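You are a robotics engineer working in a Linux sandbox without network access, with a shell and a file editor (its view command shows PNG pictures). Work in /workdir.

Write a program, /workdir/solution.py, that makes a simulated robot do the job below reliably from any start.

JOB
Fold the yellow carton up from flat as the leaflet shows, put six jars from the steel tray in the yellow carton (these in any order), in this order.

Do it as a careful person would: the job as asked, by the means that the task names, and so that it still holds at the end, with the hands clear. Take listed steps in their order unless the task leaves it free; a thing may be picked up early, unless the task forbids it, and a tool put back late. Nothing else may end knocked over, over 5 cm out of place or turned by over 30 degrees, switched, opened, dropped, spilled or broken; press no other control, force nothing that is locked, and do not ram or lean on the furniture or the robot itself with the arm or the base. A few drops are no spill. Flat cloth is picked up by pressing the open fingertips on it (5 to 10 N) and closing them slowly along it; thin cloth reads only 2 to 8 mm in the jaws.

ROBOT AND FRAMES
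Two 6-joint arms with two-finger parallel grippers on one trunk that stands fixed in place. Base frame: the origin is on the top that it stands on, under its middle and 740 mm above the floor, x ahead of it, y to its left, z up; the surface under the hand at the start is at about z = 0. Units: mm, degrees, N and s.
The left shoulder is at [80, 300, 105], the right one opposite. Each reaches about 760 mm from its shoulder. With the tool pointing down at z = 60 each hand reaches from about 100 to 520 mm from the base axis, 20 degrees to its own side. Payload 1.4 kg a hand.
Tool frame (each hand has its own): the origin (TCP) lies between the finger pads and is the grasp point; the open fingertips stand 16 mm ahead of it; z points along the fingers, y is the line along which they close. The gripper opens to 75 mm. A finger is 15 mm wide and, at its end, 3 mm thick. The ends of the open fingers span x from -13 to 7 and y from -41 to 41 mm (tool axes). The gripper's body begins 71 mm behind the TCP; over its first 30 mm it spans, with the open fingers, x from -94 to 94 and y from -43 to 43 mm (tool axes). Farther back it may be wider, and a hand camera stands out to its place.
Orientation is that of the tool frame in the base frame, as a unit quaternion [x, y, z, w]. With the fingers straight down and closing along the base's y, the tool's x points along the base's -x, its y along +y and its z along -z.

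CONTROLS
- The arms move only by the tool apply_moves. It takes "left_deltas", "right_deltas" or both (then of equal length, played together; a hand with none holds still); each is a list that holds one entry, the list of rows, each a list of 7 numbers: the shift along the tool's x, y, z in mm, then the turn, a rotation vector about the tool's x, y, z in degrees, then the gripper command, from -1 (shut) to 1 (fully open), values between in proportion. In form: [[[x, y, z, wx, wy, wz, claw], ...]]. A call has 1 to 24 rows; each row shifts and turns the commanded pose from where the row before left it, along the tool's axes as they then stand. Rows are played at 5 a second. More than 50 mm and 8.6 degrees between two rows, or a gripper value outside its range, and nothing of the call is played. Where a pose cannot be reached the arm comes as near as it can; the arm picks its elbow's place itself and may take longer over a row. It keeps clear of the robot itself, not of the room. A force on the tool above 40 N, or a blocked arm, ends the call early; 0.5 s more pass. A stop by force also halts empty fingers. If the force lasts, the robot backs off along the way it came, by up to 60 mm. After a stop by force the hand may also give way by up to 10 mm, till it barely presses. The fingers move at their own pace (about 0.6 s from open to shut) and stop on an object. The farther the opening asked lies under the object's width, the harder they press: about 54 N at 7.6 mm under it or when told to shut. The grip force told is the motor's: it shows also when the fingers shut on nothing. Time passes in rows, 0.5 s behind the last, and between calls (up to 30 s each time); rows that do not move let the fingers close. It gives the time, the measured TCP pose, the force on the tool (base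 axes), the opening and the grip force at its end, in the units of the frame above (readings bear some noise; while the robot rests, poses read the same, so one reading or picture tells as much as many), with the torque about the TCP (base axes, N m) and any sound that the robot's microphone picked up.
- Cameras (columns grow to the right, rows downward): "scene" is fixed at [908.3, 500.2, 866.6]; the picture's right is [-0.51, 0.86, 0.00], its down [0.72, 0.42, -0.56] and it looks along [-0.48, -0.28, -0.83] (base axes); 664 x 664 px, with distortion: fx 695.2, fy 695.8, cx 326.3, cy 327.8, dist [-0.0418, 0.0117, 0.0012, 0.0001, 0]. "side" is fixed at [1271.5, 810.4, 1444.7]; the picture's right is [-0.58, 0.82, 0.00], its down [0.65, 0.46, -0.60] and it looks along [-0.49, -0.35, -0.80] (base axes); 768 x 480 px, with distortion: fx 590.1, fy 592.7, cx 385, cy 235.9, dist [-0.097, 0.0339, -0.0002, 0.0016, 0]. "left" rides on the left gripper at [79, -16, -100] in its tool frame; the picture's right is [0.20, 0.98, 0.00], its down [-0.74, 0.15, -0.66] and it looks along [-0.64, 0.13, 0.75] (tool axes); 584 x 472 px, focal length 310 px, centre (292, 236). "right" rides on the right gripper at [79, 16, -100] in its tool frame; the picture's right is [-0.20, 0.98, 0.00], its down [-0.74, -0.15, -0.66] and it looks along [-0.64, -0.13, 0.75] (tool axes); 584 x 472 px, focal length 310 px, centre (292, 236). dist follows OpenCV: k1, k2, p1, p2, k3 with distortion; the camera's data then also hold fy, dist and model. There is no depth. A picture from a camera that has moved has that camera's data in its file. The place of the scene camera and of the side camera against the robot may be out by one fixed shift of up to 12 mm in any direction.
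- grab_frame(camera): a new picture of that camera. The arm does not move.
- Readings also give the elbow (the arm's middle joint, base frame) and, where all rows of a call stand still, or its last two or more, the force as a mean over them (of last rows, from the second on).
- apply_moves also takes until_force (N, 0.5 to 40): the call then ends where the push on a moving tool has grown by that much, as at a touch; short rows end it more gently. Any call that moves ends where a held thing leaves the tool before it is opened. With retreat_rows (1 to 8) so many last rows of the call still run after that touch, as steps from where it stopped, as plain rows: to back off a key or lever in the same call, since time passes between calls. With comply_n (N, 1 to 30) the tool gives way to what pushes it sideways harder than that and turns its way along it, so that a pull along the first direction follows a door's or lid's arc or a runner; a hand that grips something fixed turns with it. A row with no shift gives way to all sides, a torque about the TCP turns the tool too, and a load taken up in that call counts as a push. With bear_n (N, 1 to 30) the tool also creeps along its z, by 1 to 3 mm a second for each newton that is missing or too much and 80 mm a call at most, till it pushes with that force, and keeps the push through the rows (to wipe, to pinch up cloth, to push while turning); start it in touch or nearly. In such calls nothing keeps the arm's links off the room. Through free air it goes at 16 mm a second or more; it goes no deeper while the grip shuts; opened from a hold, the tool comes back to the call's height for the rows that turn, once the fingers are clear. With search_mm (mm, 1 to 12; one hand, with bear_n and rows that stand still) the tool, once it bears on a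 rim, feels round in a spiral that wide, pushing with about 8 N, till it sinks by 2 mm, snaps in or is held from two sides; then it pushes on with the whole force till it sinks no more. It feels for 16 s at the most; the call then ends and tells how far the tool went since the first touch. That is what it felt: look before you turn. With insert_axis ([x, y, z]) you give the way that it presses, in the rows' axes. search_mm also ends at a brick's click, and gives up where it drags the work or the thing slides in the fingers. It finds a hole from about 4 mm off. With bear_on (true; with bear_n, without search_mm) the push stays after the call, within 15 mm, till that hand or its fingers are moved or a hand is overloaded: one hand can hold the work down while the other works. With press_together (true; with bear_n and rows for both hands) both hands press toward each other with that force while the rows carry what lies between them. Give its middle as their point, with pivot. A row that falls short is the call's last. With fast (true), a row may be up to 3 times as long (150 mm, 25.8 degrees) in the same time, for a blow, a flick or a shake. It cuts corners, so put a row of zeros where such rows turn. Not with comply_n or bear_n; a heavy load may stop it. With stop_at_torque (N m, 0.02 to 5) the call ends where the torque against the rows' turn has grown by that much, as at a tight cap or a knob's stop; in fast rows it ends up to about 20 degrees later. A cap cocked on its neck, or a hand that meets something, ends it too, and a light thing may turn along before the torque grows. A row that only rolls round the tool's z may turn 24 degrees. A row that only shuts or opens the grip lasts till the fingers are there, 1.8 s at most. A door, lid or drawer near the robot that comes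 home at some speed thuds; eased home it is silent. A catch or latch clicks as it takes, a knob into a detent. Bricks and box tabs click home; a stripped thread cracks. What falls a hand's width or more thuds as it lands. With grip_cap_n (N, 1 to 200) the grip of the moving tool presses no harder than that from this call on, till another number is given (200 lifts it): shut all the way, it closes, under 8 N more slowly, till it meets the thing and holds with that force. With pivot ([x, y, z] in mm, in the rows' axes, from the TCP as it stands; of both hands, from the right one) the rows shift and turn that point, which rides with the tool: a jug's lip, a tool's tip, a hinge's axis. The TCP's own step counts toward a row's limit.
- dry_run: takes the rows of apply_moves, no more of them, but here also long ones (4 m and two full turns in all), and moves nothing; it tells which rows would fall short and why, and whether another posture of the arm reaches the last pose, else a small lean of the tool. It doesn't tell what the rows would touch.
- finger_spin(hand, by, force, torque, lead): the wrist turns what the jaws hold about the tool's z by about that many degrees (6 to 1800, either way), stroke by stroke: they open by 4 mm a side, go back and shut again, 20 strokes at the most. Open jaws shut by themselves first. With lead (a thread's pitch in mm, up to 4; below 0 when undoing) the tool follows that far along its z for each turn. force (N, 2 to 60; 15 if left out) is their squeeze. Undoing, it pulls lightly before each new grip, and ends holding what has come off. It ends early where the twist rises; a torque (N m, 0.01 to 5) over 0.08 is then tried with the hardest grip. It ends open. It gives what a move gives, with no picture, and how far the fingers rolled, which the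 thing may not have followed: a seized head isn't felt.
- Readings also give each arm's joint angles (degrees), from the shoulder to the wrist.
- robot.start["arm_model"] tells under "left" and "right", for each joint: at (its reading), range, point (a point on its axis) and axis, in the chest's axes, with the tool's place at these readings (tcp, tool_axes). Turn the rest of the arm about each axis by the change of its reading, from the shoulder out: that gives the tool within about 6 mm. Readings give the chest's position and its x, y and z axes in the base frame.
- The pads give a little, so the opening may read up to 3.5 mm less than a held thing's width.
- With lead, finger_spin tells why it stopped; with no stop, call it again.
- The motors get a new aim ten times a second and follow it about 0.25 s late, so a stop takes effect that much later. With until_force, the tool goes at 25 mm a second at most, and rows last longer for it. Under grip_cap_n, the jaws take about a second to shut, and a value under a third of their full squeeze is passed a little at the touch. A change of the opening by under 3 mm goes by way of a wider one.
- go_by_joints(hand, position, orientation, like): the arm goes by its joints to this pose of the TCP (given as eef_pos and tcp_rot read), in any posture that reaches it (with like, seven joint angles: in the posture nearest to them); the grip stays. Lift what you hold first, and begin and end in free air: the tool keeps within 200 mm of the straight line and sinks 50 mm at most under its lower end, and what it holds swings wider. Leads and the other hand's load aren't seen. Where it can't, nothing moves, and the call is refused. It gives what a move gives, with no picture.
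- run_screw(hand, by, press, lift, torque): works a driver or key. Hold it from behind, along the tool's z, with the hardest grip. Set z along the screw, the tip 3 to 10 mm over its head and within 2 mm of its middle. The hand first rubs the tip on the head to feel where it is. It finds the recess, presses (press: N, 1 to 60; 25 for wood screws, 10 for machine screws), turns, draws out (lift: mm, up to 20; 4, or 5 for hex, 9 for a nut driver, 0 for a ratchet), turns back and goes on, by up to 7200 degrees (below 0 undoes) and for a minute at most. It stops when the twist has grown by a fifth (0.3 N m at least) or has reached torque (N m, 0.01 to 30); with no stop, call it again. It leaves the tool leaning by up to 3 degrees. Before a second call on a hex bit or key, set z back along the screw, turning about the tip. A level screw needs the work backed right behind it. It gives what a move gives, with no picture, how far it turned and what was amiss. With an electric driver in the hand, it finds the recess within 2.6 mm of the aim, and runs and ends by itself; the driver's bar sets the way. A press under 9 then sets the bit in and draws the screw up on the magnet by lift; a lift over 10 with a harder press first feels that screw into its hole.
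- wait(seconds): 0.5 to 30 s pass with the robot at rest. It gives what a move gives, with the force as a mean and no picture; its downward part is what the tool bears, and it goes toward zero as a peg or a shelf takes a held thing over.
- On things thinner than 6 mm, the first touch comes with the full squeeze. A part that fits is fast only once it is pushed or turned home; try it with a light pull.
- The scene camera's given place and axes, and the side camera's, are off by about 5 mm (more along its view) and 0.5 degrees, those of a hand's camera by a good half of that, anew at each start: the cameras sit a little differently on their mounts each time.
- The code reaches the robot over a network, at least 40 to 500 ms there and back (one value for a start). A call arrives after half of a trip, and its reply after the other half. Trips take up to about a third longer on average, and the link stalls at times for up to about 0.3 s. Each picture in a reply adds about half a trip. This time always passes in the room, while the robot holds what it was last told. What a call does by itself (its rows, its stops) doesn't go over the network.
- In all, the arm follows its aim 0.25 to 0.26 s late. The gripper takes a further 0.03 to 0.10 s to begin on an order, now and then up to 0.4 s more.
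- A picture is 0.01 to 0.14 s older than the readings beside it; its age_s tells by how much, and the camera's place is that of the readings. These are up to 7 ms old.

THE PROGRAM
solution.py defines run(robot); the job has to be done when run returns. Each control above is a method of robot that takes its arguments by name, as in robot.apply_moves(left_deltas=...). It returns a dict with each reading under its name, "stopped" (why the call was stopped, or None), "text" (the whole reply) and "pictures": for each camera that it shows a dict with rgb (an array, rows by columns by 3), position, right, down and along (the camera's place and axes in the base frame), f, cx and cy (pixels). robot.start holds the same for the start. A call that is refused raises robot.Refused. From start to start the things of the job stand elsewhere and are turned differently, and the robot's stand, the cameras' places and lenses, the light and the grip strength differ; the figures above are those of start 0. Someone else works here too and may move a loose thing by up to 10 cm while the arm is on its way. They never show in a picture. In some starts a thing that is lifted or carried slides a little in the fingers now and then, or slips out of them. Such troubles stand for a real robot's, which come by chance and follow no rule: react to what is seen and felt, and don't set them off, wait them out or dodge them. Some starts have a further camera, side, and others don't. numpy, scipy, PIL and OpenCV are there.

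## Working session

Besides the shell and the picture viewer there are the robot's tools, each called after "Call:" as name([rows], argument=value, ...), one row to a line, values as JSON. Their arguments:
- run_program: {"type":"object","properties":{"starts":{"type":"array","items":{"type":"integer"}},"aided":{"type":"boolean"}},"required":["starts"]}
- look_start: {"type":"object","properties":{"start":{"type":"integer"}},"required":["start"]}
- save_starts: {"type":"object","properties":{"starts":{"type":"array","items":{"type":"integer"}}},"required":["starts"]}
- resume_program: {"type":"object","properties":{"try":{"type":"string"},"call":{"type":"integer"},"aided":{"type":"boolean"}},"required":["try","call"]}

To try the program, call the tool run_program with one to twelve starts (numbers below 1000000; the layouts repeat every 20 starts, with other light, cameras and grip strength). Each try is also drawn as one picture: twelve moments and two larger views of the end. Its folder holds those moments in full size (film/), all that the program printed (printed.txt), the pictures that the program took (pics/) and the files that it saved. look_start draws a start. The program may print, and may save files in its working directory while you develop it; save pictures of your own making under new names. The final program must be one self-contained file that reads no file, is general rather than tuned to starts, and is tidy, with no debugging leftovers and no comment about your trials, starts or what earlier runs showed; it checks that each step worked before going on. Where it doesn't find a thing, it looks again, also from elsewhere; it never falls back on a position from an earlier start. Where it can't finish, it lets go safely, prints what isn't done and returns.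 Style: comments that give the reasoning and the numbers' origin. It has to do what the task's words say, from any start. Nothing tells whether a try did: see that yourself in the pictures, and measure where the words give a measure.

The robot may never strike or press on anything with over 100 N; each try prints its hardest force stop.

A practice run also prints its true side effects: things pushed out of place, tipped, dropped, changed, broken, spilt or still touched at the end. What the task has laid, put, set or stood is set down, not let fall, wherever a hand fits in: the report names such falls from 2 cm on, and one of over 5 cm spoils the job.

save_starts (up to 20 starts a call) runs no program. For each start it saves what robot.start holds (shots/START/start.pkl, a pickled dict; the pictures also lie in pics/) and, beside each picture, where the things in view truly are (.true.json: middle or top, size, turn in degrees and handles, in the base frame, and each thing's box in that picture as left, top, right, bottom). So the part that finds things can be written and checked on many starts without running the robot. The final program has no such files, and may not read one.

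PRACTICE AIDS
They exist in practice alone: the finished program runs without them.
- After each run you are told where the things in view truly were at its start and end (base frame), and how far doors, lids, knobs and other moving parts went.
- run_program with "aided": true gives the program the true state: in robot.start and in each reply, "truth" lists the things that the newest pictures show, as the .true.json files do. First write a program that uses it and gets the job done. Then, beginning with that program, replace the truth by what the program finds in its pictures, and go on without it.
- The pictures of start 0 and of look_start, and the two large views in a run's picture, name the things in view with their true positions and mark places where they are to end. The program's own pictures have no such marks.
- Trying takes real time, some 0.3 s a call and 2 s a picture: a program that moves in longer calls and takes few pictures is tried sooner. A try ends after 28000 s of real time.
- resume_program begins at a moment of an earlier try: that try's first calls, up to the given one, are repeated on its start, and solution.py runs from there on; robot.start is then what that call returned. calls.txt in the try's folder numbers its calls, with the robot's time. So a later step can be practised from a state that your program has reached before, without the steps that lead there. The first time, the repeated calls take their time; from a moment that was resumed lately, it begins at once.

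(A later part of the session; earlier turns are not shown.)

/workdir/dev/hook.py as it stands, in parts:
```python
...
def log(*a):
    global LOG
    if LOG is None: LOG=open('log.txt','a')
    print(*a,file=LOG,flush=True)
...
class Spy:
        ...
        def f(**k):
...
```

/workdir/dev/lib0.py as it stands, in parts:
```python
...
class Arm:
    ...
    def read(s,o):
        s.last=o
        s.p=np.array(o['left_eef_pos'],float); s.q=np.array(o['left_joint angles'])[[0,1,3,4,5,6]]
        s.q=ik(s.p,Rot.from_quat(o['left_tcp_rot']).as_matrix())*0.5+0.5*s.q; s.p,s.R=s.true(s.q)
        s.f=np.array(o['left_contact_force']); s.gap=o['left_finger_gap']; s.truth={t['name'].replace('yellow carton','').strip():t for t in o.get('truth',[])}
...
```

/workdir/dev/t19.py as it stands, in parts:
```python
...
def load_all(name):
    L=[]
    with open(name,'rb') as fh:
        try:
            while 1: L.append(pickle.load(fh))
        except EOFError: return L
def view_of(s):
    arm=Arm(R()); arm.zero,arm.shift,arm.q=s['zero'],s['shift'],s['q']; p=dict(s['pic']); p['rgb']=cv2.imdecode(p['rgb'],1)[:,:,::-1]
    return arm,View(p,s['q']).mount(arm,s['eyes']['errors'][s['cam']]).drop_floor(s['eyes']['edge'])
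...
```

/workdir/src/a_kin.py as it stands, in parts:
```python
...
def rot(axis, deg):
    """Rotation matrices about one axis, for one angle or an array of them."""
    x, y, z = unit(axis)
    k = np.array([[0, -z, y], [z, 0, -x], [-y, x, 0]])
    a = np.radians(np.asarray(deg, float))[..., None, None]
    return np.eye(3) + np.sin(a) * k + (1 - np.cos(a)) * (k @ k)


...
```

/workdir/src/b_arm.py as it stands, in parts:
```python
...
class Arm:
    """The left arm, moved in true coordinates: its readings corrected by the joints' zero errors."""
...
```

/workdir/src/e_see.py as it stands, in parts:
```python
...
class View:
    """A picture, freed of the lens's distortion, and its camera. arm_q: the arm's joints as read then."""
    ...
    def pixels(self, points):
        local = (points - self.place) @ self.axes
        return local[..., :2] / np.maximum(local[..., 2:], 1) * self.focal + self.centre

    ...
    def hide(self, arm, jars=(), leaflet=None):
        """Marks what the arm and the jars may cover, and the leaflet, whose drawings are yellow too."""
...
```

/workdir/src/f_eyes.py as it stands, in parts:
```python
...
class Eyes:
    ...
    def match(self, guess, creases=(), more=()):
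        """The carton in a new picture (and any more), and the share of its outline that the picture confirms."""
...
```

```bash
cd /workdir && sed -n 97,166p runs/043_start188/log.txt | sed -E 's/( [weoti][+-]+[0-9]+){4,}//' | cut -c1-190; grep SURVEY runs/043_start188/log.txt | cut -c1-300
```

```text
>> lift_end o- @88 cpu13
>> carry  @88 cpu13
89 187s approach [404,264,87] e[1,0,3] f[-1,-1,0] g44.2 | [295,244,-77]
  90 see [303,242,-78]  sh0.96 j6 moved[1,0,0] 0.2s err[2,0,-1] 
91 190s carry [399,264,46] e[1,1,2] f[0,0,2] g2.2 | [297,244,-77]
92 192s carry [463,309,47] e[-2,0,0] f[-4,-1,0] g2.2 | [371,263,-60]
93 194s let_go [471,311,87] e[0,-1,-5] f[-5,-1,-3] g30.1 | [371,263,-60]
  94 see [379,263,-61]  sh0.99 j6 moved[-1,3,-1] 0.2s err[2,1,-1] 
  style 1 cost [7.]
95 199s approach [261,478,104] e[2,3,-1] f[0,-6,0] g74.5 | [371,263,-60]
  96 see [379,263,-61]  sh0.87 j6 moved[0,0,0] 0.1s err[2,1,-1] 
97 203s bend [293,416,39] e[1,-1,1] f[0,0,-1] g2.6 | [368,270,-61] z4 T1
  98 see [377,270,-62]  sh0.94 j6 moved[-2,8,-1] 0.1s err[3,1,-1] 
99 205s bend [320,370,63] e[1,0,1] f[-1,1,0] g2.6 | [374,261,-61] z7 T2
100 210s bend [320,370,63] e[1,0,1] f[-1,0,0] g2.6 | [374,261,-61] z7 T2
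101 212s bend [301,405,55] e[2,1,1] f[2,1,0] g2.6 | [369,269,-61] z6 T2
102 214s let_go [278,443,127] e[1,0,2] f[-3,-6,-3] g30.5 | [369,269,-61]
  103 see [378,268,-61] sh0.92 j6 moved[-1,5,-1] 0.5s err[2,0,0] i-:101 t-:81 o-:42
>> lift_end o+ @103 cpu15
>> carry  @103 cpu15
104 218s approach [467,318,85] e[0,0,2] f[3,1,1] g44.7 | [369,269,-61]
  105 see [377,268,-61]  sh0.92 j6 moved[0,0,0] 0.1s err[2,0,0] o-:42 t-:82
106 221s carry [463,315,47] e[0,0,3] f[0,1,1] g1.8 | [370,270,-61]
107 226s carry [394,212,47] e[2,1,0] f[5,-2,0] g1.8 | [455,282,136]
108 228s let_go [387,211,89] e[1,4,-3] f[0,1,-2] g29.7 | [455,282,136]
  109 see [510,233,-224]  sh0.21 j4 moved[50,-47,1] 0.2s err[49,-48,0] o-:43 t-:82
110 232s go [120,402,142] e[1,4,1] f[0,0,0] g75.2 | [455,282,136]
  111 see [509,235,-225]  sh0.48 j6 moved[49,-45,0] 0.2s err[48,-46,-1] 
112 235s go [194,274,212] e[1,0,-2] f[1,0,-2] g75.2 | [455,282,136]
  113 see [493,250,-224]  sh0.59 j6 moved[33,-30,1] 0.2s err[32,-31,0] 
>> carry  @113 cpu17
114 238s approach [419,177,88] e[-1,2,3] f[-1,0,1] g44.0 | [455,282,136]
  115 see [469,274,-225]  sh0.98 j1 moved[-24,24,-1] 0.2s err[8,-7,-1] o-:43 t-:81 i-:101
  TROUBLE in_place shifted
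  TROUBLE carry the carton has been moved
116 240s withdraw [414,174,133] e[1,3,-4] f[0,0,-1] g73.6 | [455,282,136]
  117 see [480,262,-225]  sh0.81 j2 moved[12,-11,0] 0.2s err[19,-18,-1] o-:44 t-:81 i-:101
>> lift_end o+ @117 cpu18
>> carry  @117 cpu18
118 242s approach [406,188,82] e[0,0,-3] f[4,-2,1] g44.2 | [455,282,136]
  119 see [547,246,-213]  sh0.47 j1 moved[67,-16,12] 0.1s err[86,-34,11] o-:43 t-:81 i-:101
120 245s carry [410,192,45] e[0,0,2] f[-1,0,0] g2.1 | [454,281,135]
121 246s carry [393,208,46] e[3,-2,-1] f[7,-4,1] g2.1 | [437,296,135]
122 248s let_go [384,206,89] e[0,1,-2] f[-5,2,-4] g30.2 | [437,296,135]
  123 see [506,256,-217]  sh0.23 j4 moved[46,-24,8] 0.1s err[63,-39,8] o-:44 t-:81 i-:101
124 251s go [122,400,141] e[2,2,0] f[2,0,0] g74.7 | [437,296,135]
  125 see [505,235,-225]  sh0.43 j6 moved[45,-45,0] 0.2s err[62,-60,0] 
126 254s go [193,275,212] e[1,1,-1] f[1,1,0] g74.7 | [437,296,135]
  127 see [492,248,-225]  sh0.55 j6 moved[32,-32,0] 0.2s err[49,-47,0] 
>> carry  @127 cpu19
128 258s approach [414,174,88] e[-2,2,2] f[-3,1,1] g43.5 | [437,296,135]
  129 see [454,286,-225]  sh0.69 j1 moved[-38,38,-1] 0.1s err[11,-9,0] o-:44 t-:82 i-:102
  TROUBLE in_place shifted
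  TROUBLE carry the carton has been moved
130 259s withdraw [408,170,134] e[1,2,-3] f[0,0,0] g73.9 | [437,296,135]
  131 see [457,283,-225]  sh0.83 j1 moved[4,-4,0] 0.1s err[14,-12,0] t-:82 i-:102 o-:44
>> lift_end o+ @131 cpu20
  style 1 cost [1.]
132 264s approach [287,456,107] e[1,-1,3] f[0,-1,2] g73.9 | [437,296,135]
  133 see [492,248,-225]  sh0.48 j6 moved[35,-34,0] 0.2s err[49,-47,0] 
134 268s bend [333,410,35] e[-1,1,-3] f[0,1,-1] g0.0 | [546,453,-151]  heard: thud
135 270s let_go [287,456,91] e[1,-1,0] f[0,-3,0] g29.8 | [546,453,-151] 
  136 see [782,221,-263] sh0.09 j6 moved[324,-62,-38] 0.5s err[230,-231,-112] 
137 274s go [123,397,142] e[4,-1,1] f[3,0,1] g75.1 | [546,453,-151] 
  138 see [783,222,-263] sh0.10 j6 moved[325,-61,-38] 0.5s err[231,-230,-112] 
139 277s go [194,274,212] e[1,-1,-2] f[1,2,-1] g75.1 | [546,453,-151] 
  140 see [458,488,-267] sh0.00 j6 moved[1,206,-42] 0.5s err[-94,36,-116] 
  TROUBLE lift_end the carton is not to be made out
141 279s withdraw [195,274,212] e[1,1,0] f[0,-1,1] g75.1 | [546,453,-151] 
  142 see [820,209,-257]  sh0.12 j6 moved[37,-13,6] 0.2s err[268,-243,-106] 
SURVEY [299.  195.8  -1.3] off [ 6.  -1.2 -0. ] zero [-0.1 -1.3  1.9 -3.6 -0.3  2.4] [-0.1  0.   3.7] {'left': array([ 2. ,  2.7,  0.9, -0.2, -0.1, -0.2]), 'scene': array([ 2.8, -1.5,  3.1, -0.1,  0.3,  0.2])} edge 376 leaf [ 375.8 -121.     2.3] tray [738.2 195.6  78. ] 6 3.1s
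```

```bash
cd /workdir && sed -n '60,72p;101,176p' runs/043_start133/log.txt | sed -E 's/( [weoti][+-]+[0-9]+){4,}//' | cut -c1-190; grep SURVEY runs/043_start133/log.txt | cut -c1-300; cat dev/t29.py
```

```text
  57 see [391,285,-143]  sh0.95 j6 moved[1,1,0] 0.2s err[3,0,0] 
58 130s carry [336,362,47] e[3,1,3] f[1,1,2] g2.2 | [394,277,-144] w+80 w-84 e++84
59 131s carry [301,343,48] e[56,40,1] f[5,3,1] g2.2 | [376,273,-130] z13 T6 w+80 w-86 e++83 stops so far: 1, the hardest at 40 N stopped in row 5 (left hand): the force on the tool passed it
60 133s let_go [295,345,91] e[-1,-1,-2] f[-2,-2,-3] g29.9 | [376,272,-130] w+80 w-82 e++83 stops so far: 1, the hardest at 40 N
  61 see [372,278,-130]  sh0.95 j6 moved[2,-6,-3] 0.1s err[2,-1,0] 
>> carry  @61 cpu11
62 136s approach [293,343,84] e[-2,1,2] f[1,0,1] g43.7 | [376,272,-130] w+80 w-82 e++83 stops so far: 1, the hardest at 40 N
  63 see [372,278,-130]  sh0.97 j6 moved[0,0,0] 0.1s err[2,-1,0] 
64 139s carry [296,341,44] e[-2,1,0] f[1,0,0] g2.1 | [374,273,-130] w+80 w-84 e++83 stops so far: 1, the hardest at 40 N
65 141s carry [245,304,47] e[1,1,0] f[3,2,0] g2.1 | [345,284,-98] z4 T1 w+80 w-82 e++83 stops so far: 1, the hardest at 40 N
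66 142s let_go [238,303,91] e[-2,0,-1] f[0,0,-3] g30.0 | [345,284,-98] w+80 w-82 e++83 stops so far: 1, the hardest at 40 N
  67 see [340,287,-99]  sh0.93 j6 moved[0,-3,-1] 0.2s err[1,-3,-1] 
  style 4 cost [0.]
>> lift_end o- @91 cpu14
>> carry  @91 cpu14
92 200s approach [209,283,85] e[-2,0,1] f[1,-1,2] g43.7 | [318,273,-94] stops so far: 1, the hardest at 40 N
  93 see [313,276,-94]  sh0.98 j6 moved[0,0,0] 0.2s err[1,-3,0] 
94 204s carry [214,282,45] e[-2,-1,2] f[1,1,1] g2.2 | [317,271,-95] stops so far: 1, the hardest at 40 N
95 206s carry [271,242,46] e[-4,1,-1] f[-4,1,0] g2.2 | [361,285,-61] stops so far: 1, the hardest at 40 N
96 208s let_go [267,238,89] e[-2,1,-3] f[-1,1,-3] g30.1 | [361,285,-61] stops so far: 1, the hardest at 40 N
  97 see [356,289,-61]  sh0.99 j6 moved[-4,-1,-1] 0.2s err[1,-3,0] 
  style 1 cost [81.]
98 212s approach [238,502,103] e[-2,-1,-1] f[0,4,0] g74.6 | [361,285,-61] stops so far: 1, the hardest at 40 N
  99 see [358,288,-61]  sh0.81 j6 moved[1,-1,0] 0.2s err[3,-4,0] 
100 217s bend [270,443,39] e[-1,-1,1] f[-1,1,1] g2.8 | [360,289,-62] z4 T1 stops so far: 1, the hardest at 40 N
  101 see [355,296,-63]  sh0.73 j5 moved[-2,7,-1] 0.2s err[1,0,-1] 
102 220s bend [298,395,63] e[1,-2,0] f[-7,-1,-2] g2.8 | [367,279,-62] z6 T2 stops so far: 1, the hardest at 40 N
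103 225s bend [298,395,63] e[1,-2,0] f[-3,1,0] g2.8 | [367,279,-62] z6 T2 stops so far: 1, the hardest at 40 N
104 226s bend [277,430,52] e[-2,0,-1] f[-2,-6,-1] g2.6 | [359,288,-63] z4 T1 stops so far: 1, the hardest at 40 N
105 229s let_go [258,467,126] e[1,-3,0] f[-1,-5,-2] g29.6 | [359,288,-63] stops so far: 1, the hardest at 40 N
  106 see [378,246,-63] sh0.98 j6 moved[21,-43,-2] 0.5s err[25,-48,0] t-:38 o-:-46
>> lift_end o- @106 cpu16
>> carry  @106 cpu16
107 234s approach [283,200,83] e[-2,0,0] f[3,0,0] g43.7 | [359,288,-63] stops so far: 1, the hardest at 40 N
  108 see [376,247,-63]  sh0.78 j6 moved[-1,1,0] 0.2s err[23,-47,0] 
109 237s carry [289,201,44] e[-1,-2,0] f[-1,1,1] g1.9 | [358,285,-64] stops so far: 1, the hardest at 40 N
110 238s carry [311,228,45] e[-2,-2,-2] f[-2,0,0] g1.9 | [363,322,-54] stops so far: 1, the hardest at 40 N
111 240s let_go [307,227,87] e[0,1,-4] f[0,1,-2] g30.1 | [363,322,-54] stops so far: 1, the hardest at 40 N
  112 see [386,284,-55]  sh0.66 j6 moved[-4,-6,-2] 0.1s err[29,-44,-1] 
113 246s go [105,392,142] e[1,3,1] f[1,0,1] g74.7 | [363,322,-54] stops so far: 1, the hardest at 40 N
  114 see [386,287,-56]  sh0.63 j6 moved[-4,-3,-4] 0.2s err[29,-41,-2] t-:38 o-:-45
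115 250s go [178,286,207] e[0,0,-2] f[0,1,-1] g74.7 | [363,322,-54] stops so far: 1, the hardest at 40 N
  116 see [386,285,-55]  sh0.67 j6 moved[-4,-5,-3] 0.1s err[29,-44,-1] t-:37 o-:-45
  style 1 cost [15.]
117 253s approach [250,476,101] e[-2,-2,0] f[-2,-2,-1] g54.9 | [363,322,-54] stops so far: 1, the hardest at 40 N
  118 see [380,296,-54]  sh0.83 j6 moved[-6,12,1] 0.1s err[23,-32,0] t-:38 o-:-37
  TROUBLE in_place shifted
  TROUBLE lift_end the carton has been moved
119 255s withdraw [232,504,146] e[0,0,-3] f[2,8,2] g74.4 | [362,324,-54] stops so far: 1, the hardest at 40 N
  120 see [374,304,-55]  sh0.95 j6 moved[-6,8,0] 0.1s err[18,-26,-1] t-:39 o-:-34
>> lift_end o- @120 cpu18
  style 1 cost [69.]
121 257s approach [235,496,103] e[-3,0,1] f[0,-2,0] g54.5 | [362,324,-54] stops so far: 1, the hardest at 40 N
  122 see [372,303,-55]  sh0.76 j6 moved[-2,-1,-1] 0.1s err[16,-28,-1] t-:39 o-:-34
123 262s bend [275,443,42] e[0,0,-3] f[-1,-3,-2] g2.2 | [364,297,-57] z5 T2 stops so far: 1, the hardest at 40 N
  124 see [363,296,-58]  sh0.42 j6 moved[-11,-8,-3] 0.1s err[6,-8,-1] 
125 264s bend [306,404,62] e[3,-1,0] f[2,3,2] g2.1 | [376,289,-56] z9 T3 stops so far: 1, the hardest at 40 N
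126 269s bend [305,403,62] e[2,-1,0] f[-1,0,1] g2.1 | [376,289,-56] z9 T3 stops so far: 1, the hardest at 40 N
127 271s bend [281,437,52] e[0,1,-2] f[-3,-4,-1] g2.2 | [365,297,-57] z7 T2 stops so far: 1, the hardest at 40 N
128 274s let_go [256,471,125] e[1,-2,-1] f[1,5,0] g30.0 | [366,297,-57] stops so far: 1, the hardest at 40 N
  129 see [389,258,-57] sh0.98 j6 moved[15,-46,-3] 0.6s err[29,-45,0] t-:38 o-:-48
>> lift_end o- @129 cpu19
>> carry  @129 cpu19
130 279s approach [296,201,83] e[-4,0,-3] f[-1,3,-1] g44.1 | [368,292,-57] stops so far: 1, the hardest at 40 N
  131 see [390,253,-58]  sh0.59 j6 moved[0,-6,0] 0.1s err[28,-45,-1] 
132 282s carry [303,204,42] e[-2,0,-1] f[0,1,1] g1.8 | [367,291,-58] stops so far: 1, the hardest at 40 N
133 283s carry [318,217,45] e[-3,-2,-1] f[-6,4,-3] g1.8 | [376,306,-54] z3 T1 stops so far: 1, the hardest at 40 N
134 285s let_go [312,214,85] e[-2,0,-5] f[-1,0,-4] g29.8 | [376,306,-54] stops so far: 1, the hardest at 40 N
  135 see [398,267,-54]  sh0.58 j6 moved[-2,-13,-2] 0.2s err[28,-46,0] 
136 291s go [104,391,142] e[0,2,1] f[2,-2,-2] g75.3 | [376,306,-54] stops so far: 1, the hardest at 40 N
  137 see [400,268,-56]  sh0.61 j6 moved[0,-12,-3] 0.1s err[30,-44,-2] t-:39 o-:-48
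138 294s go [179,286,207] e[1,1,-2] f[1,1,1] g75.3 | [376,306,-54] stops so far: 1, the hardest at 40 N
  139 see [398,267,-55]  sh0.71 j6 moved[-2,-13,-2] 0.1s err[28,-45,-1] t-:38 o-:-48
  style 1 cost [144.]
140 297s approach [258,457,102] e[-3,-2,1] f[0,-5,-1] g54.6 | [375,307,-54] stops so far: 1, the hardest at 40 N
  141 see [392,276,-55]  sh0.47 j6 moved[-6,9,0] 0.1s err[23,-38,-1] t-:39 o-:-39
142 302s bend [295,408,38] e[-4,1,-6] f[0,1,-2] g2.7 | [430,387,-10] T63 stops so far: 1, the hardest at 40 N
  143 see [434,401,-25]  sh0.36 j6 moved[35,133,29] 0.1s err[10,7,-15] e--:-54 w-:8
144 305s bend [329,367,62] e[2,0,0] f[-4,0,-1] g3.0 | [451,412,-11] z10 T9 stops so far: 1, the hardest at 40 N
145 310s bend [329,367,62] e[2,0,0] f[-2,0,0] g3.1 | [451,412,-11] z11 T8 stops so far: 1, the hardest at 40 N
146 311s bend [301,399,53] e[-3,0,-1] f[1,0,0] g2.8 | [422,437,9] T56 stops so far: 1, the hardest at 40 N
147 314s let_go [279,436,122] e[1,1,-4] f[1,-2,-4] g30.0 | [253,436,-1] T101 e--90 o-50 heard: thud stops so far: 1, the hardest at 40 N
  148 see [451,16,-73] sh0.00 j6 moved[53,-251,-18] 0.5s err[269,-527,-43] 
149 316s go [105,393,142] e[1,3,1] f[0,1,0] g75.0 | [135,553,-27] T175  heard: thud stops so far: 1, the hardest at 40 N
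  150 see [338,74,-43] sh0.00 j6 moved[-60,-193,12] 0.5s err[209,-485,-16] 
151 320s go [179,287,208] e[1,1,0] f[1,1,-1] g75.0 | [135,553,-27] T175  stops so far: 1, the hardest at 40 N
  152 see [453,-42,-43] sh0.00 j6 moved[55,-309,12] 0.5s err[324,-602,-16] 
  TROUBLE lift_end the carton is not to be made out
153 323s withdraw [180,289,209] e[1,2,0] f[-1,-1,-1] g75.0 | [135,553,-27] T175  stops so far: 1, the hardest at 40 N
SURVEY [353.  239.4  14.8] off [-6.   6.4  0. ] zero [-0.1 -0.6  0.   1.4  1.7 -1.4] [ 0.1 -0.  -2.9] {'left': array([ 1.4,  2.2, -1.8, -0.6,  0.2,  0.1]), 'scene': array([ 0.7,  6.6,  6.1, -0.7, -0. ,  0.4])} edge 384 leaf [381.8 -86.8   2.3] tray [727.8 209.4  96. ] 6 2.9s
# draw saved scene shots with mask and the tracked carton: RUN n n n
exec(open('/workdir/dev/t19.py').read().split('if __name__')[0])
S={s['n']:s for s in load_all(glob.glob(f'/workdir/runs/{sys.argv[1]}')[0]+'/shots.pkl')}; ims=[]
for n in sys.argv[2:]:
    s=S[int(n)]; arm,v=view_of(s); e=s['eyes']; v.hide(arm,find_lids(v,JAR_TOP) if not v.on_hand else (),e['leaflet']); c=Carton(*e['carton'][0],e['carton'][1])
    im=v.rgb.clip(0,255).astype('u1').copy()
    cv2.drawContours(im,cv2.findContours(v.hidden.copy(),cv2.RETR_LIST,cv2.CHAIN_APPROX_NONE)[0],-1,(255,0,255),1)
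    if not os.environ.get('BARE'):
        for o in v.pixels(faces(c)[0]): cv2.polylines(im,[np.round(o).astype(np.int32)],True,(0,255,255),1)
    m=v.pixels(c.world([0,0,0])).astype(int); h=int(os.environ.get('H',170)); im=np.pad(im,((h,h),(h,h),(0,0)))[m[1]:m[1]+2*h,m[0]:m[0]+2*h]
    ims.append(cv2.resize(im,(440,440),interpolation=cv2.INTER_CUBIC))
cv2.imwrite('/workdir/v/a.png',np.hstack(ims)[:,:,::-1])
```

```bash
cd /workdir && cat dev/t19.py | head -40; BARE=1 H=130 python3 dev/t29.py 043_start133 106 129 && cp v/a.png v/b.png && BARE=1 H=200 python3 dev/t29.py 043_start188 103 && python3 -c "
import cv2,numpy as np
cv2.imwrite('v/a.png',np.hstack([cv2.imread('v/b.png'),cv2.imread('v/a.png')]))"
```

```text
# hand views before a grip
import os,glob,sys; os.environ['OPENBLAS_NUM_THREADS']='1'
import pickle
for f in sorted(glob.glob('/workdir/src/[a-y]_*.py')): exec(compile(open(f).read(),f,'exec'))
np.set_printoptions(precision=0,suppress=True,linewidth=200)
class R: start=pickle.load(open('/workdir/shots/6/start.pkl','rb'))
def load_all(name):
    L=[]
    with open(name,'rb') as fh:
        try:
            while 1: L.append(pickle.load(fh))
        except EOFError: return L
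def view_of(s):
    arm=Arm(R()); arm.zero,arm.shift,arm.q=s['zero'],s['shift'],s['q']; p=dict(s['pic']); p['rgb']=cv2.imdecode(p['rgb'],1)[:,:,::-1]
    return arm,View(p,s['q']).mount(arm,s['eyes']['errors'][s['cam']]).drop_floor(s['eyes']['edge'])
def grips(runs):
    for d in sorted(sum([glob.glob(f'/workdir/runs/{r}*') for r in runs],[])):
        for s in load_all(d+'/shots.pkl'):
            if s['cam']=='left' and s['home'] is not None:
                arm,v=view_of(s); J=s['eyes']['jars']; w=arm.now; yield d,s,arm,v,J[norm(J-(w.p+70*w.R[:,2])[:2]).argmin()]
if __name__=='__main__':
    ims=[]
    for d,s,arm,v,jar in grips(sys.argv[1:]):
        im=v.rgb.clip(0,255).astype('u1').copy()
        for z in (JAR_TOP,JAR_TOP-LID_HEIGHT):
            for p in v.pixels(np.r_[jar,z]+JAR_RADIUS*(rot(Z,np.arange(0,360,15))@X)): cv2.circle(im,tuple(np.round(p).astype(int).tolist()),1,(0,255,0),-1)
        ims.append(im[40:300,140:440])
    ims=ims[:8]; cv2.imwrite('/workdir/v/a.png',np.vstack([np.hstack(ims[:4]),np.hstack(ims[4:8])])[:,:,::-1])
```

View /workdir/v/a.png

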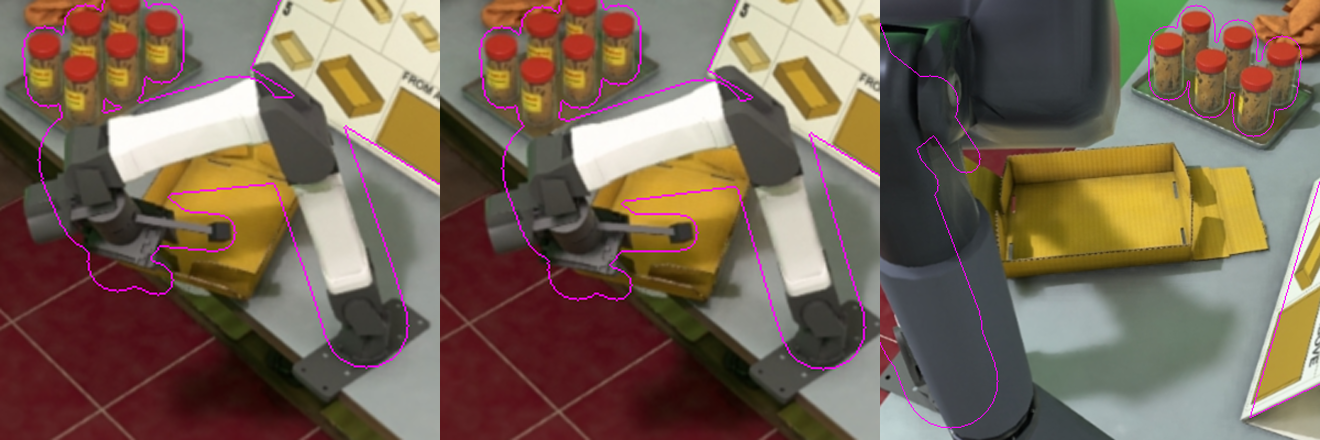

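```bash
cd /workdir && cat > dev/t40.py <<'E'
exec(open('/workdir/dev/t19.py').read().split('if __name__')[0])
ims=[]
for a in sys.argv[1:]:
    n,cam=a.split(':')
    if n.startswith('r'):
        s=load_all(glob.glob(f'/workdir/runs/{n[1:]}')[0]+'/shots.pkl')[0]; arm,v=view_of(s)
    else:
        class R: start=pickle.load(open(f'/workdir/shots/{n}/start.pkl','rb'))
        arm=Arm(R()); v=View(R.start['pictures'][cam],arm.q)
    print(v.place); im=v.rgb.clip(0,255).astype('u1').copy(); v.hide(arm)
    cv2.drawContours(im,cv2.findContours(v.hidden.copy(),cv2.RETR_LIST,cv2.CHAIN_APPROX_NONE)[0],-1,(255,0,255),1)
    for z in range(0,701,100):
        P=65*(rot(Z,np.arange(0,360,15))@X)+z*Z
        if ((P-v.place)@v.axes[:,2]).min()>20: cv2.polylines(im,[np.round(v.pixels(P)).astype(np.int32)],True,(0,255,0),1)
    ims.append(cv2.resize(im,None,fx=480/im.shape[0],fy=480/im.shape[0],interpolation=cv2.INTER_AREA))
cv2.imwrite('/workdir/v/a.png',np.hstack(ims)[:,:,::-1])
E
python3 dev/t40.py 188:scene 192:scene 188:side
```

```text
[-254. -107.  793.]
[-261. -174.  744.]
[1057.  650.  708.]
```

View /workdir/v/a.png

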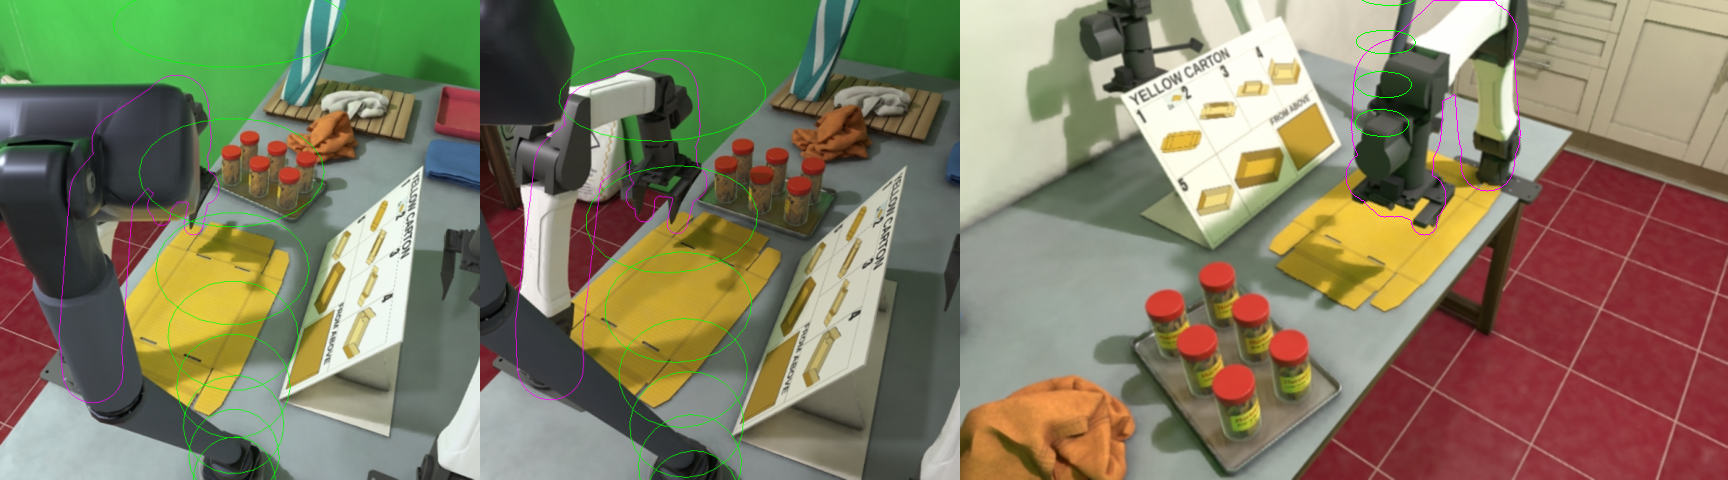

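```bash
cd /workdir && cat > dev/t41.py <<'E'
exec(open('/workdir/dev/t19.py').read().split('if __name__')[0])
# views that show the mast, laid out on the plane y=0
out=[]
C=[]
for n in list(range(20))+list(range(140,220)):
    st=pickle.load(open(f'/workdir/shots/{n}/start.pkl','rb'))
    for cam in ('scene','side'):
        if cam in st['pictures']:
            p=st['pictures'][cam]; A=np.column_stack([p[k] for k in('right','down','along')]); l=(np.array([[-100,0,750],[-100,0,400],[0,0,0.]])-p['position'])@A; px=l[:,:2]/l[:,2:]*p['f']+[p['cx'],p['cy']]
            if (l[:,2]>0).all() and (px>0).all() and (px<p['rgb'].shape[1::-1]).all(): C.append((n,cam,p))
print([(n,c,np.round(p['position']).tolist()) for n,c,p in C])
V=[View(p,np.zeros(6)) for n,c,p in sorted(C,key=lambda c:abs(c[2]['position'][0])/abs(c[2]['position'][1]))[:2]]
V.append(view_of(load_all('/workdir/runs/043_start133/shots.pkl')[0])[1])
for v in V:
    xs,zs=np.arange(-300,200,1.5),np.arange(850,-20,-1.5); P=np.stack(np.broadcast_arrays(xs,0*xs,zs[:,None]),-1)
    im=cv2.remap(v.rgb,v.pixels(P).astype('f4'),None,cv2.INTER_LINEAR); im=(255*(im/255).clip(0,1)**.6).astype('u1')
    for x in range(-300,200,100): im[:,int((x+300)/1.5)]=(0,255,0) if x else (255,0,0)
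    for z in range(0,801,100): im[int((850-z)/1.5)]=(0,255,0)
    out.append(im)
cv2.imwrite('/workdir/v/a.png',np.hstack(out)[:,:,::-1])
E
python3 dev/t41.py
```

```text
[(3, 'side', [-1111.0, 2012.0, 1524.0]), (16, 'side', [-591.0, 1148.0, 1112.0]), (19, 'side', [-594.0, 1057.0, 1072.0]), (140, 'side', [-157.0, -295.0, 1180.0]), (142, 'side', [-268.0, -162.0, 1174.0]), (149, 'side', [-730.0, 517.0, 1151.0]), (152, 'side', [-624.0, 606.0, 1389.0]), (165, 'side', [-195.0, -204.0, 820.0]), (183, 'side', [-815.0, -228.0, 1254.0]), (189, 'side', [-393.0, 617.0, 1417.0]), (190, 'side', [-499.0, 947.0, 1249.0]), (196, 'side', [-181.0, -173.0, 878.0]), (198, 'side', [-176.0, -82.0, 871.0])]
```

View /workdir/v/a.png

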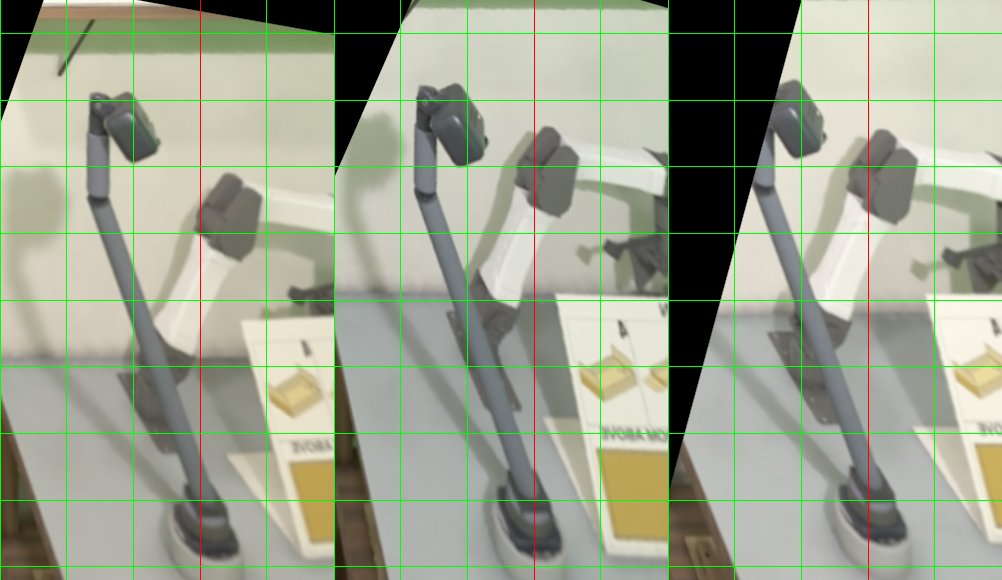

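```bash
cd /workdir && cat > dev/t42.py <<'E'
import glob,re,sys,numpy as np
rows=[]
for d in sorted(sum([glob.glob(f'/workdir/runs/{r}*') for r in sys.argv[1:]],[])):
    try: L=open(d+'/log.txt').read().split('\n')
    except: continue
    for i,l in enumerate(L):
        m=re.match(r'\s+(\d+) see \S+ (.*)sh([\d.]+) j\d moved\[(.*?)\] \S+ err\[(.*?)\](.*)',l)
        if not m: continue
        prev=L[i-1].split(); ctx=prev[2] if len(prev)>2 else ''
        mv,er=[np.array(eval(m[k])) for k in(4,5)]; f=lambda v:np.hypot(*v[:2])+abs(v[2])*2.27
        fe=max([abs(int(x)) for x in re.findall(r':(-?\d+)',m[6].split('jars')[0])],default=0)
        rows.append((d[-12:],int(m[1]),ctx,float(m[3]),round(f(mv)),round(f(er)),fe,bool(m[2].strip())))
print(len(rows))
R=[r for r in rows if r[2] not in('approach','bend')]
print('looks',len(R),'moved>15',sum(r[4]>15 for r in R),'>25',sum(r[4]>25 for r in R),'low',sum(r[3]<.75 for r in R),'low.85',sum(r[3]<.85 for r in R))
import collections
print(collections.Counter(r[2] for r in R if r[4]>25))
for r in rows:
    if (r[5]>16 and r[3]>.6 or r[7] and r[6]>22) and r[0] not in('043_start133','043_start188','038_start133'): print(*r)
E
python3 dev/t42.py 036 037 038 043; cat dev/t35.py dev/t37.py
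```

```text
2647
looks 2060 moved>15 250 >25 189 low 94 low.85 179
Counter({'let_go': 109, '_dropping': 44, 'go': 29, 'withdraw': 7})
036_start117 79 approach 1.0 42 40 0 False
036_start117 81 withdraw 1.0 7 33 0 False
037_start117 63 approach 0.69 32 32 0 False
037_start117 67 approach 0.65 33 31 0 False
037_start117 71 approach 0.66 29 24 0 False
037_start117 77 approach 0.67 32 32 0 False
037_start117 81 approach 0.67 30 32 0 False
037_start117 85 approach 0.66 29 32 0 False
037_start120 111 let_go 0.98 24 2 55 True
037_start121 202 go 0.71 121 34 38 True
037_start121 204 go 0.71 121 34 37 True
037_start121 206 go 0.71 121 34 38 True
037_start121 208 approach 0.7 1 33 0 False
037_start121 223 let_go 0.97 29 5 38 True
037_start121 241 go 0.72 119 33 37 True
037_start121 243 go 0.72 120 33 37 True
037_start121 245 go 0.71 122 35 61 True
037_start121 247 approach 0.71 1 32 0 False
037_start121 256 let_go 0.97 31 5 39 True
037_start121 274 go 0.72 129 42 56 True
037_start121 276 go 0.72 129 42 56 True
037_start121 278 go 0.73 129 42 56 True
037_start123 18 go 0.98 0 17 0 False
037_start124 18 go 1.0 0 18 0 False
037_start127 18 go 1.0 0 20 0 False
038_start117 250 _dropping 0.95 34 1 26 True
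038_start117 265 _dropping 0.95 32 1 25 True
038_start135 262 _dropping 0.69 152 60 58 True
038_start135 264 _dropping 0.69 152 60 57 True
038_start135 266 _dropping 0.69 152 60 70 True
038_start135 268 _dropping 0.69 2 58 71 False
# cache a sample of scene shots with the true place, for vision tests
exec(open('/workdir/dev/t19.py').read().split('if __name__')[0])
import re
out=[]; cams={}
for d in sorted(glob.glob('/workdir/runs/03[0-9]*')+glob.glob('/workdir/runs/04*')):
    try: log=open(d+'/log.txt').read(); S=load_all(d+'/shots.pkl')
    except Exception: continue
    st=int(d.split('start')[1])
    if st in cams: continue
    cams[st]=np.round(np.array(S[0]['pic']['position'])/100).astype(int).tolist()
    seen={int(m[1]):(np.array(eval(m[2]),float)-np.array(eval(m[3]),float)) for m in re.finditer(r' (\d+) see (\[\S+\])  sh.*err(\[\S+\])',log)}
    S=[s for s in S if s['n'] in seen and s['n']>18]
    for s in S[::max(1,len(S)//9)]:
        s['place']=seen[s['n']]; s['start']=st; out.append(s)
pickle.dump(out,open('/tmp/sample.pkl','wb')); print(len(out),str(cams).replace(' ',''))
# fit error and share over the cached sample
exec(open('/workdir/dev/t19.py').read().split('if __name__')[0])
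import multiprocessing as mp; cv2.setNumThreads(1)
S=[s for s in pickle.load(open('/tmp/sample.pkl','rb')) if not(s['start']==133 and s['n']>40)]
def one(i):
    s=S[i]; arm,v=view_of(s); e=s['eyes']; v.hide(arm,find_lids(v,JAR_TOP),e['leaflet']); c=Carton(*s['place'],e['carton'][1])
    f,sh=fit_carton([v],coarse_place(v,c,130,36),{k:4 for k,deg in c.folds.items() if abs(deg)>5})
    return s['start'],s['n'],sh,apart(f.place,c.place,130)
R=np.array(mp.Pool(2).map(one,range(len(S)),8)); np.set_printoptions(precision=2)
print('share',np.percentile(R[:,2],[1,5,25,50]),R[:,2].mean().round(3),'err',np.percentile(R[:,3],[50,90,99]),R[:,3].mean().round(2))
print(*[f'{a:.0f}/{b:.0f}:{c:.2f},{d:.0f}' for a,b,c,d in R[(R[:,3]>9)&(R[:,2]>0.6)|(R[:,0]==133)]])
```

```bash
cd /workdir && grep -B3 -A1 -E "^  (202|241) see" runs/037_start121/log.txt | cut -c1-230; grep -B3 -A1 -E "^  (262) see" runs/038_start135/log.txt | cut -c1-230; grep -B1 -E "^  (111) see" runs/037_start120/log.txt | cut -c1-230; grep -B1 -A6 -E "shifted" runs/043_start213/log.txt | cut -c1-200; ./J 148 | cut -c1-200 | head -30
```

```text
198 468s let_go [341,272,116] e[2,1,-4] f[1,0,-2] g60.3 | [324,131,-98] w+88 w-87 e-+84 e--82 o-29 t-61 i-6 stops so far: 1, the hardest at 40 N
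199 471s peer [347,298,161] e[3,1,-4] f[1,-1,-1] g74.9 | [324,131,-98] w+88 w-87 e-+84 e--82 o-29 t-61 i-6 stops so far: 1, the hardest at 40 N
201 474s go [110,388,137] e[0,0,-2] f[2,3,4] g74.9 | [324,131,-98] w-87 e++90 e--82 t+81 o-29 t-61 i-6 stops so far: 1, the hardest at 40 N
  202 see [315,97,-458] w+90 w-87 e++85 e+-85 e-+86 e--84 o+90 t+79 i+98 o-23 t-23 i--5 sh0.71 j6 moved[-18,-120,0] 2.1s err[-3,-34,0] i-:-12 t-:-38 o-:-6
203 477s go [109,388,137] e[0,0,-1] f[0,-1,0] g74.9 | [324,131,-98] w-87 e++90 e--82 t+81 o-29 t-61 i-6 stops so far: 1, the hardest at 40 N
--
237 555s let_go [372,269,116] e[1,1,-3] f[2,0,-1] g60.1 | [358,128,-97] w+91 w-88 e-+88 e--82 o-27 t-62 i-6 stops so far: 1, the hardest at 40 N
238 558s peer [379,294,162] e[2,0,-3] f[1,-1,0] g74.4 | [358,128,-97] w+91 w-88 e-+88 e--82 o-27 t-62 i-6 stops so far: 1, the hardest at 40 N
240 561s go [110,387,138] e[1,0,-1] f[4,0,2] g74.4 | [358,128,-97] w-88 e++90 e--82 t+81 o-27 t-62 i-6 stops so far: 1, the hardest at 40 N
  241 see [351,96,-457] w+92 w-88 e++87 e+-88 e-+80 e--81 o+91 t+78 i+97 o-20 t-25 sh0.72 j6 moved[-17,-118,0] 1.5s err[-2,-33,0] i-:-7 t-:-37 o-:-7
242 563s go [110,387,138] e[1,0,-1] f[2,-1,1] g74.4 | [358,128,-97] w-88 e++90 e--82 t+81 o-27 t-62 i-6 stops so far: 1, the hardest at 40 N
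258 573s _dropping [392,276,94] e[1,3,-2] f[-5,1,-4] g59.8 | [370,65,-92] w+87 w-87 e-+84 e--84 o-40 t-56 i-68
259 576s _dropping [390,227,165] e[1,1,0] f[4,-2,1] g75.1 | [370,65,-92] w+87 w-87 e-+84 e--84 o-40 t-56 i-68
261 579s _dropping [115,396,142] e[-1,-4,2] f[1,0,2] g75.1 | [370,65,-92] e++90 e+-90 e--84 o+90 t+80 i+99 t-56
  262 see [380,5,-452] w+89 w-88 e++85 e+-85 e-+88 e--87 o+88 t+79 i+98 o-24 i--3 sh0.69 j6 moved[2,-141,5] 0.8s err[1,-60,0] t-:-58
263 582s _dropping [115,396,142] e[-1,-4,1] f[2,0,1] g75.1 | [370,65,-92] e++90 e+-90 e--84 o+90 t+80 i+99 t-56
110 304s let_go [272,365,96] e[1,-2,-2] f[-2,0,-3] g24.2 | [326,247,-80] w+79 w-79 e-+84 e--86
  111 see [326,249,-80] w+81 w-79 e++83 e-+84 e--31 sh0.98 j6 moved[-12,-9,-4] 0.4s err[2,1,0] e--:-55
  123 see [345,248,111]  sh0.79 j6 moved[8,2,2] 0.2s err[0,-1,0] w+:5
  TROUBLE in_place shifted
  TROUBLE lift_end the carton has been moved
124 264s withdraw [239,507,141] e[2,1,-3] f[1,5,1] g74.9 | [352,245,111] w+75 w-84 e++84 e+-84
  125 see [345,248,111]  sh0.86 j6 moved[-1,0,0] 0.2s err[-1,-1,0] w+:7
>> lift_end o+ @125 cpu17
  style 1 cost [37.]
126 265s approach [260,477,103] e[1,1,-1] f[-2,-3,-2] g74.9 | [352,245,111] w+75 w-84 e++84 e+-84

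draw_tray @177 
draw_tray @183 
j [593,236] @189  r 10t25→[324,285,87] 
j [594,323] @198  r 10t25→[324,207,87]  TROUBLE lid unseen  S [681,320] [595,324] [678,232] [313,289] [675,144] [589,148] fallen 0.8s  
j [589,147] @222  r 10t30→[324,129,87] 
j [681,320] @231  r 10t45→[408,285,87] 
j [678,232] @242  r 10t45→[408,129,87] 
j [675,144] @251  r 2t55→[414,209,87]  r 10t50→[592,320,87] 
j [587,316] @262  r 10t25→[410,210,87] 
return_tray @273 DONE 
```

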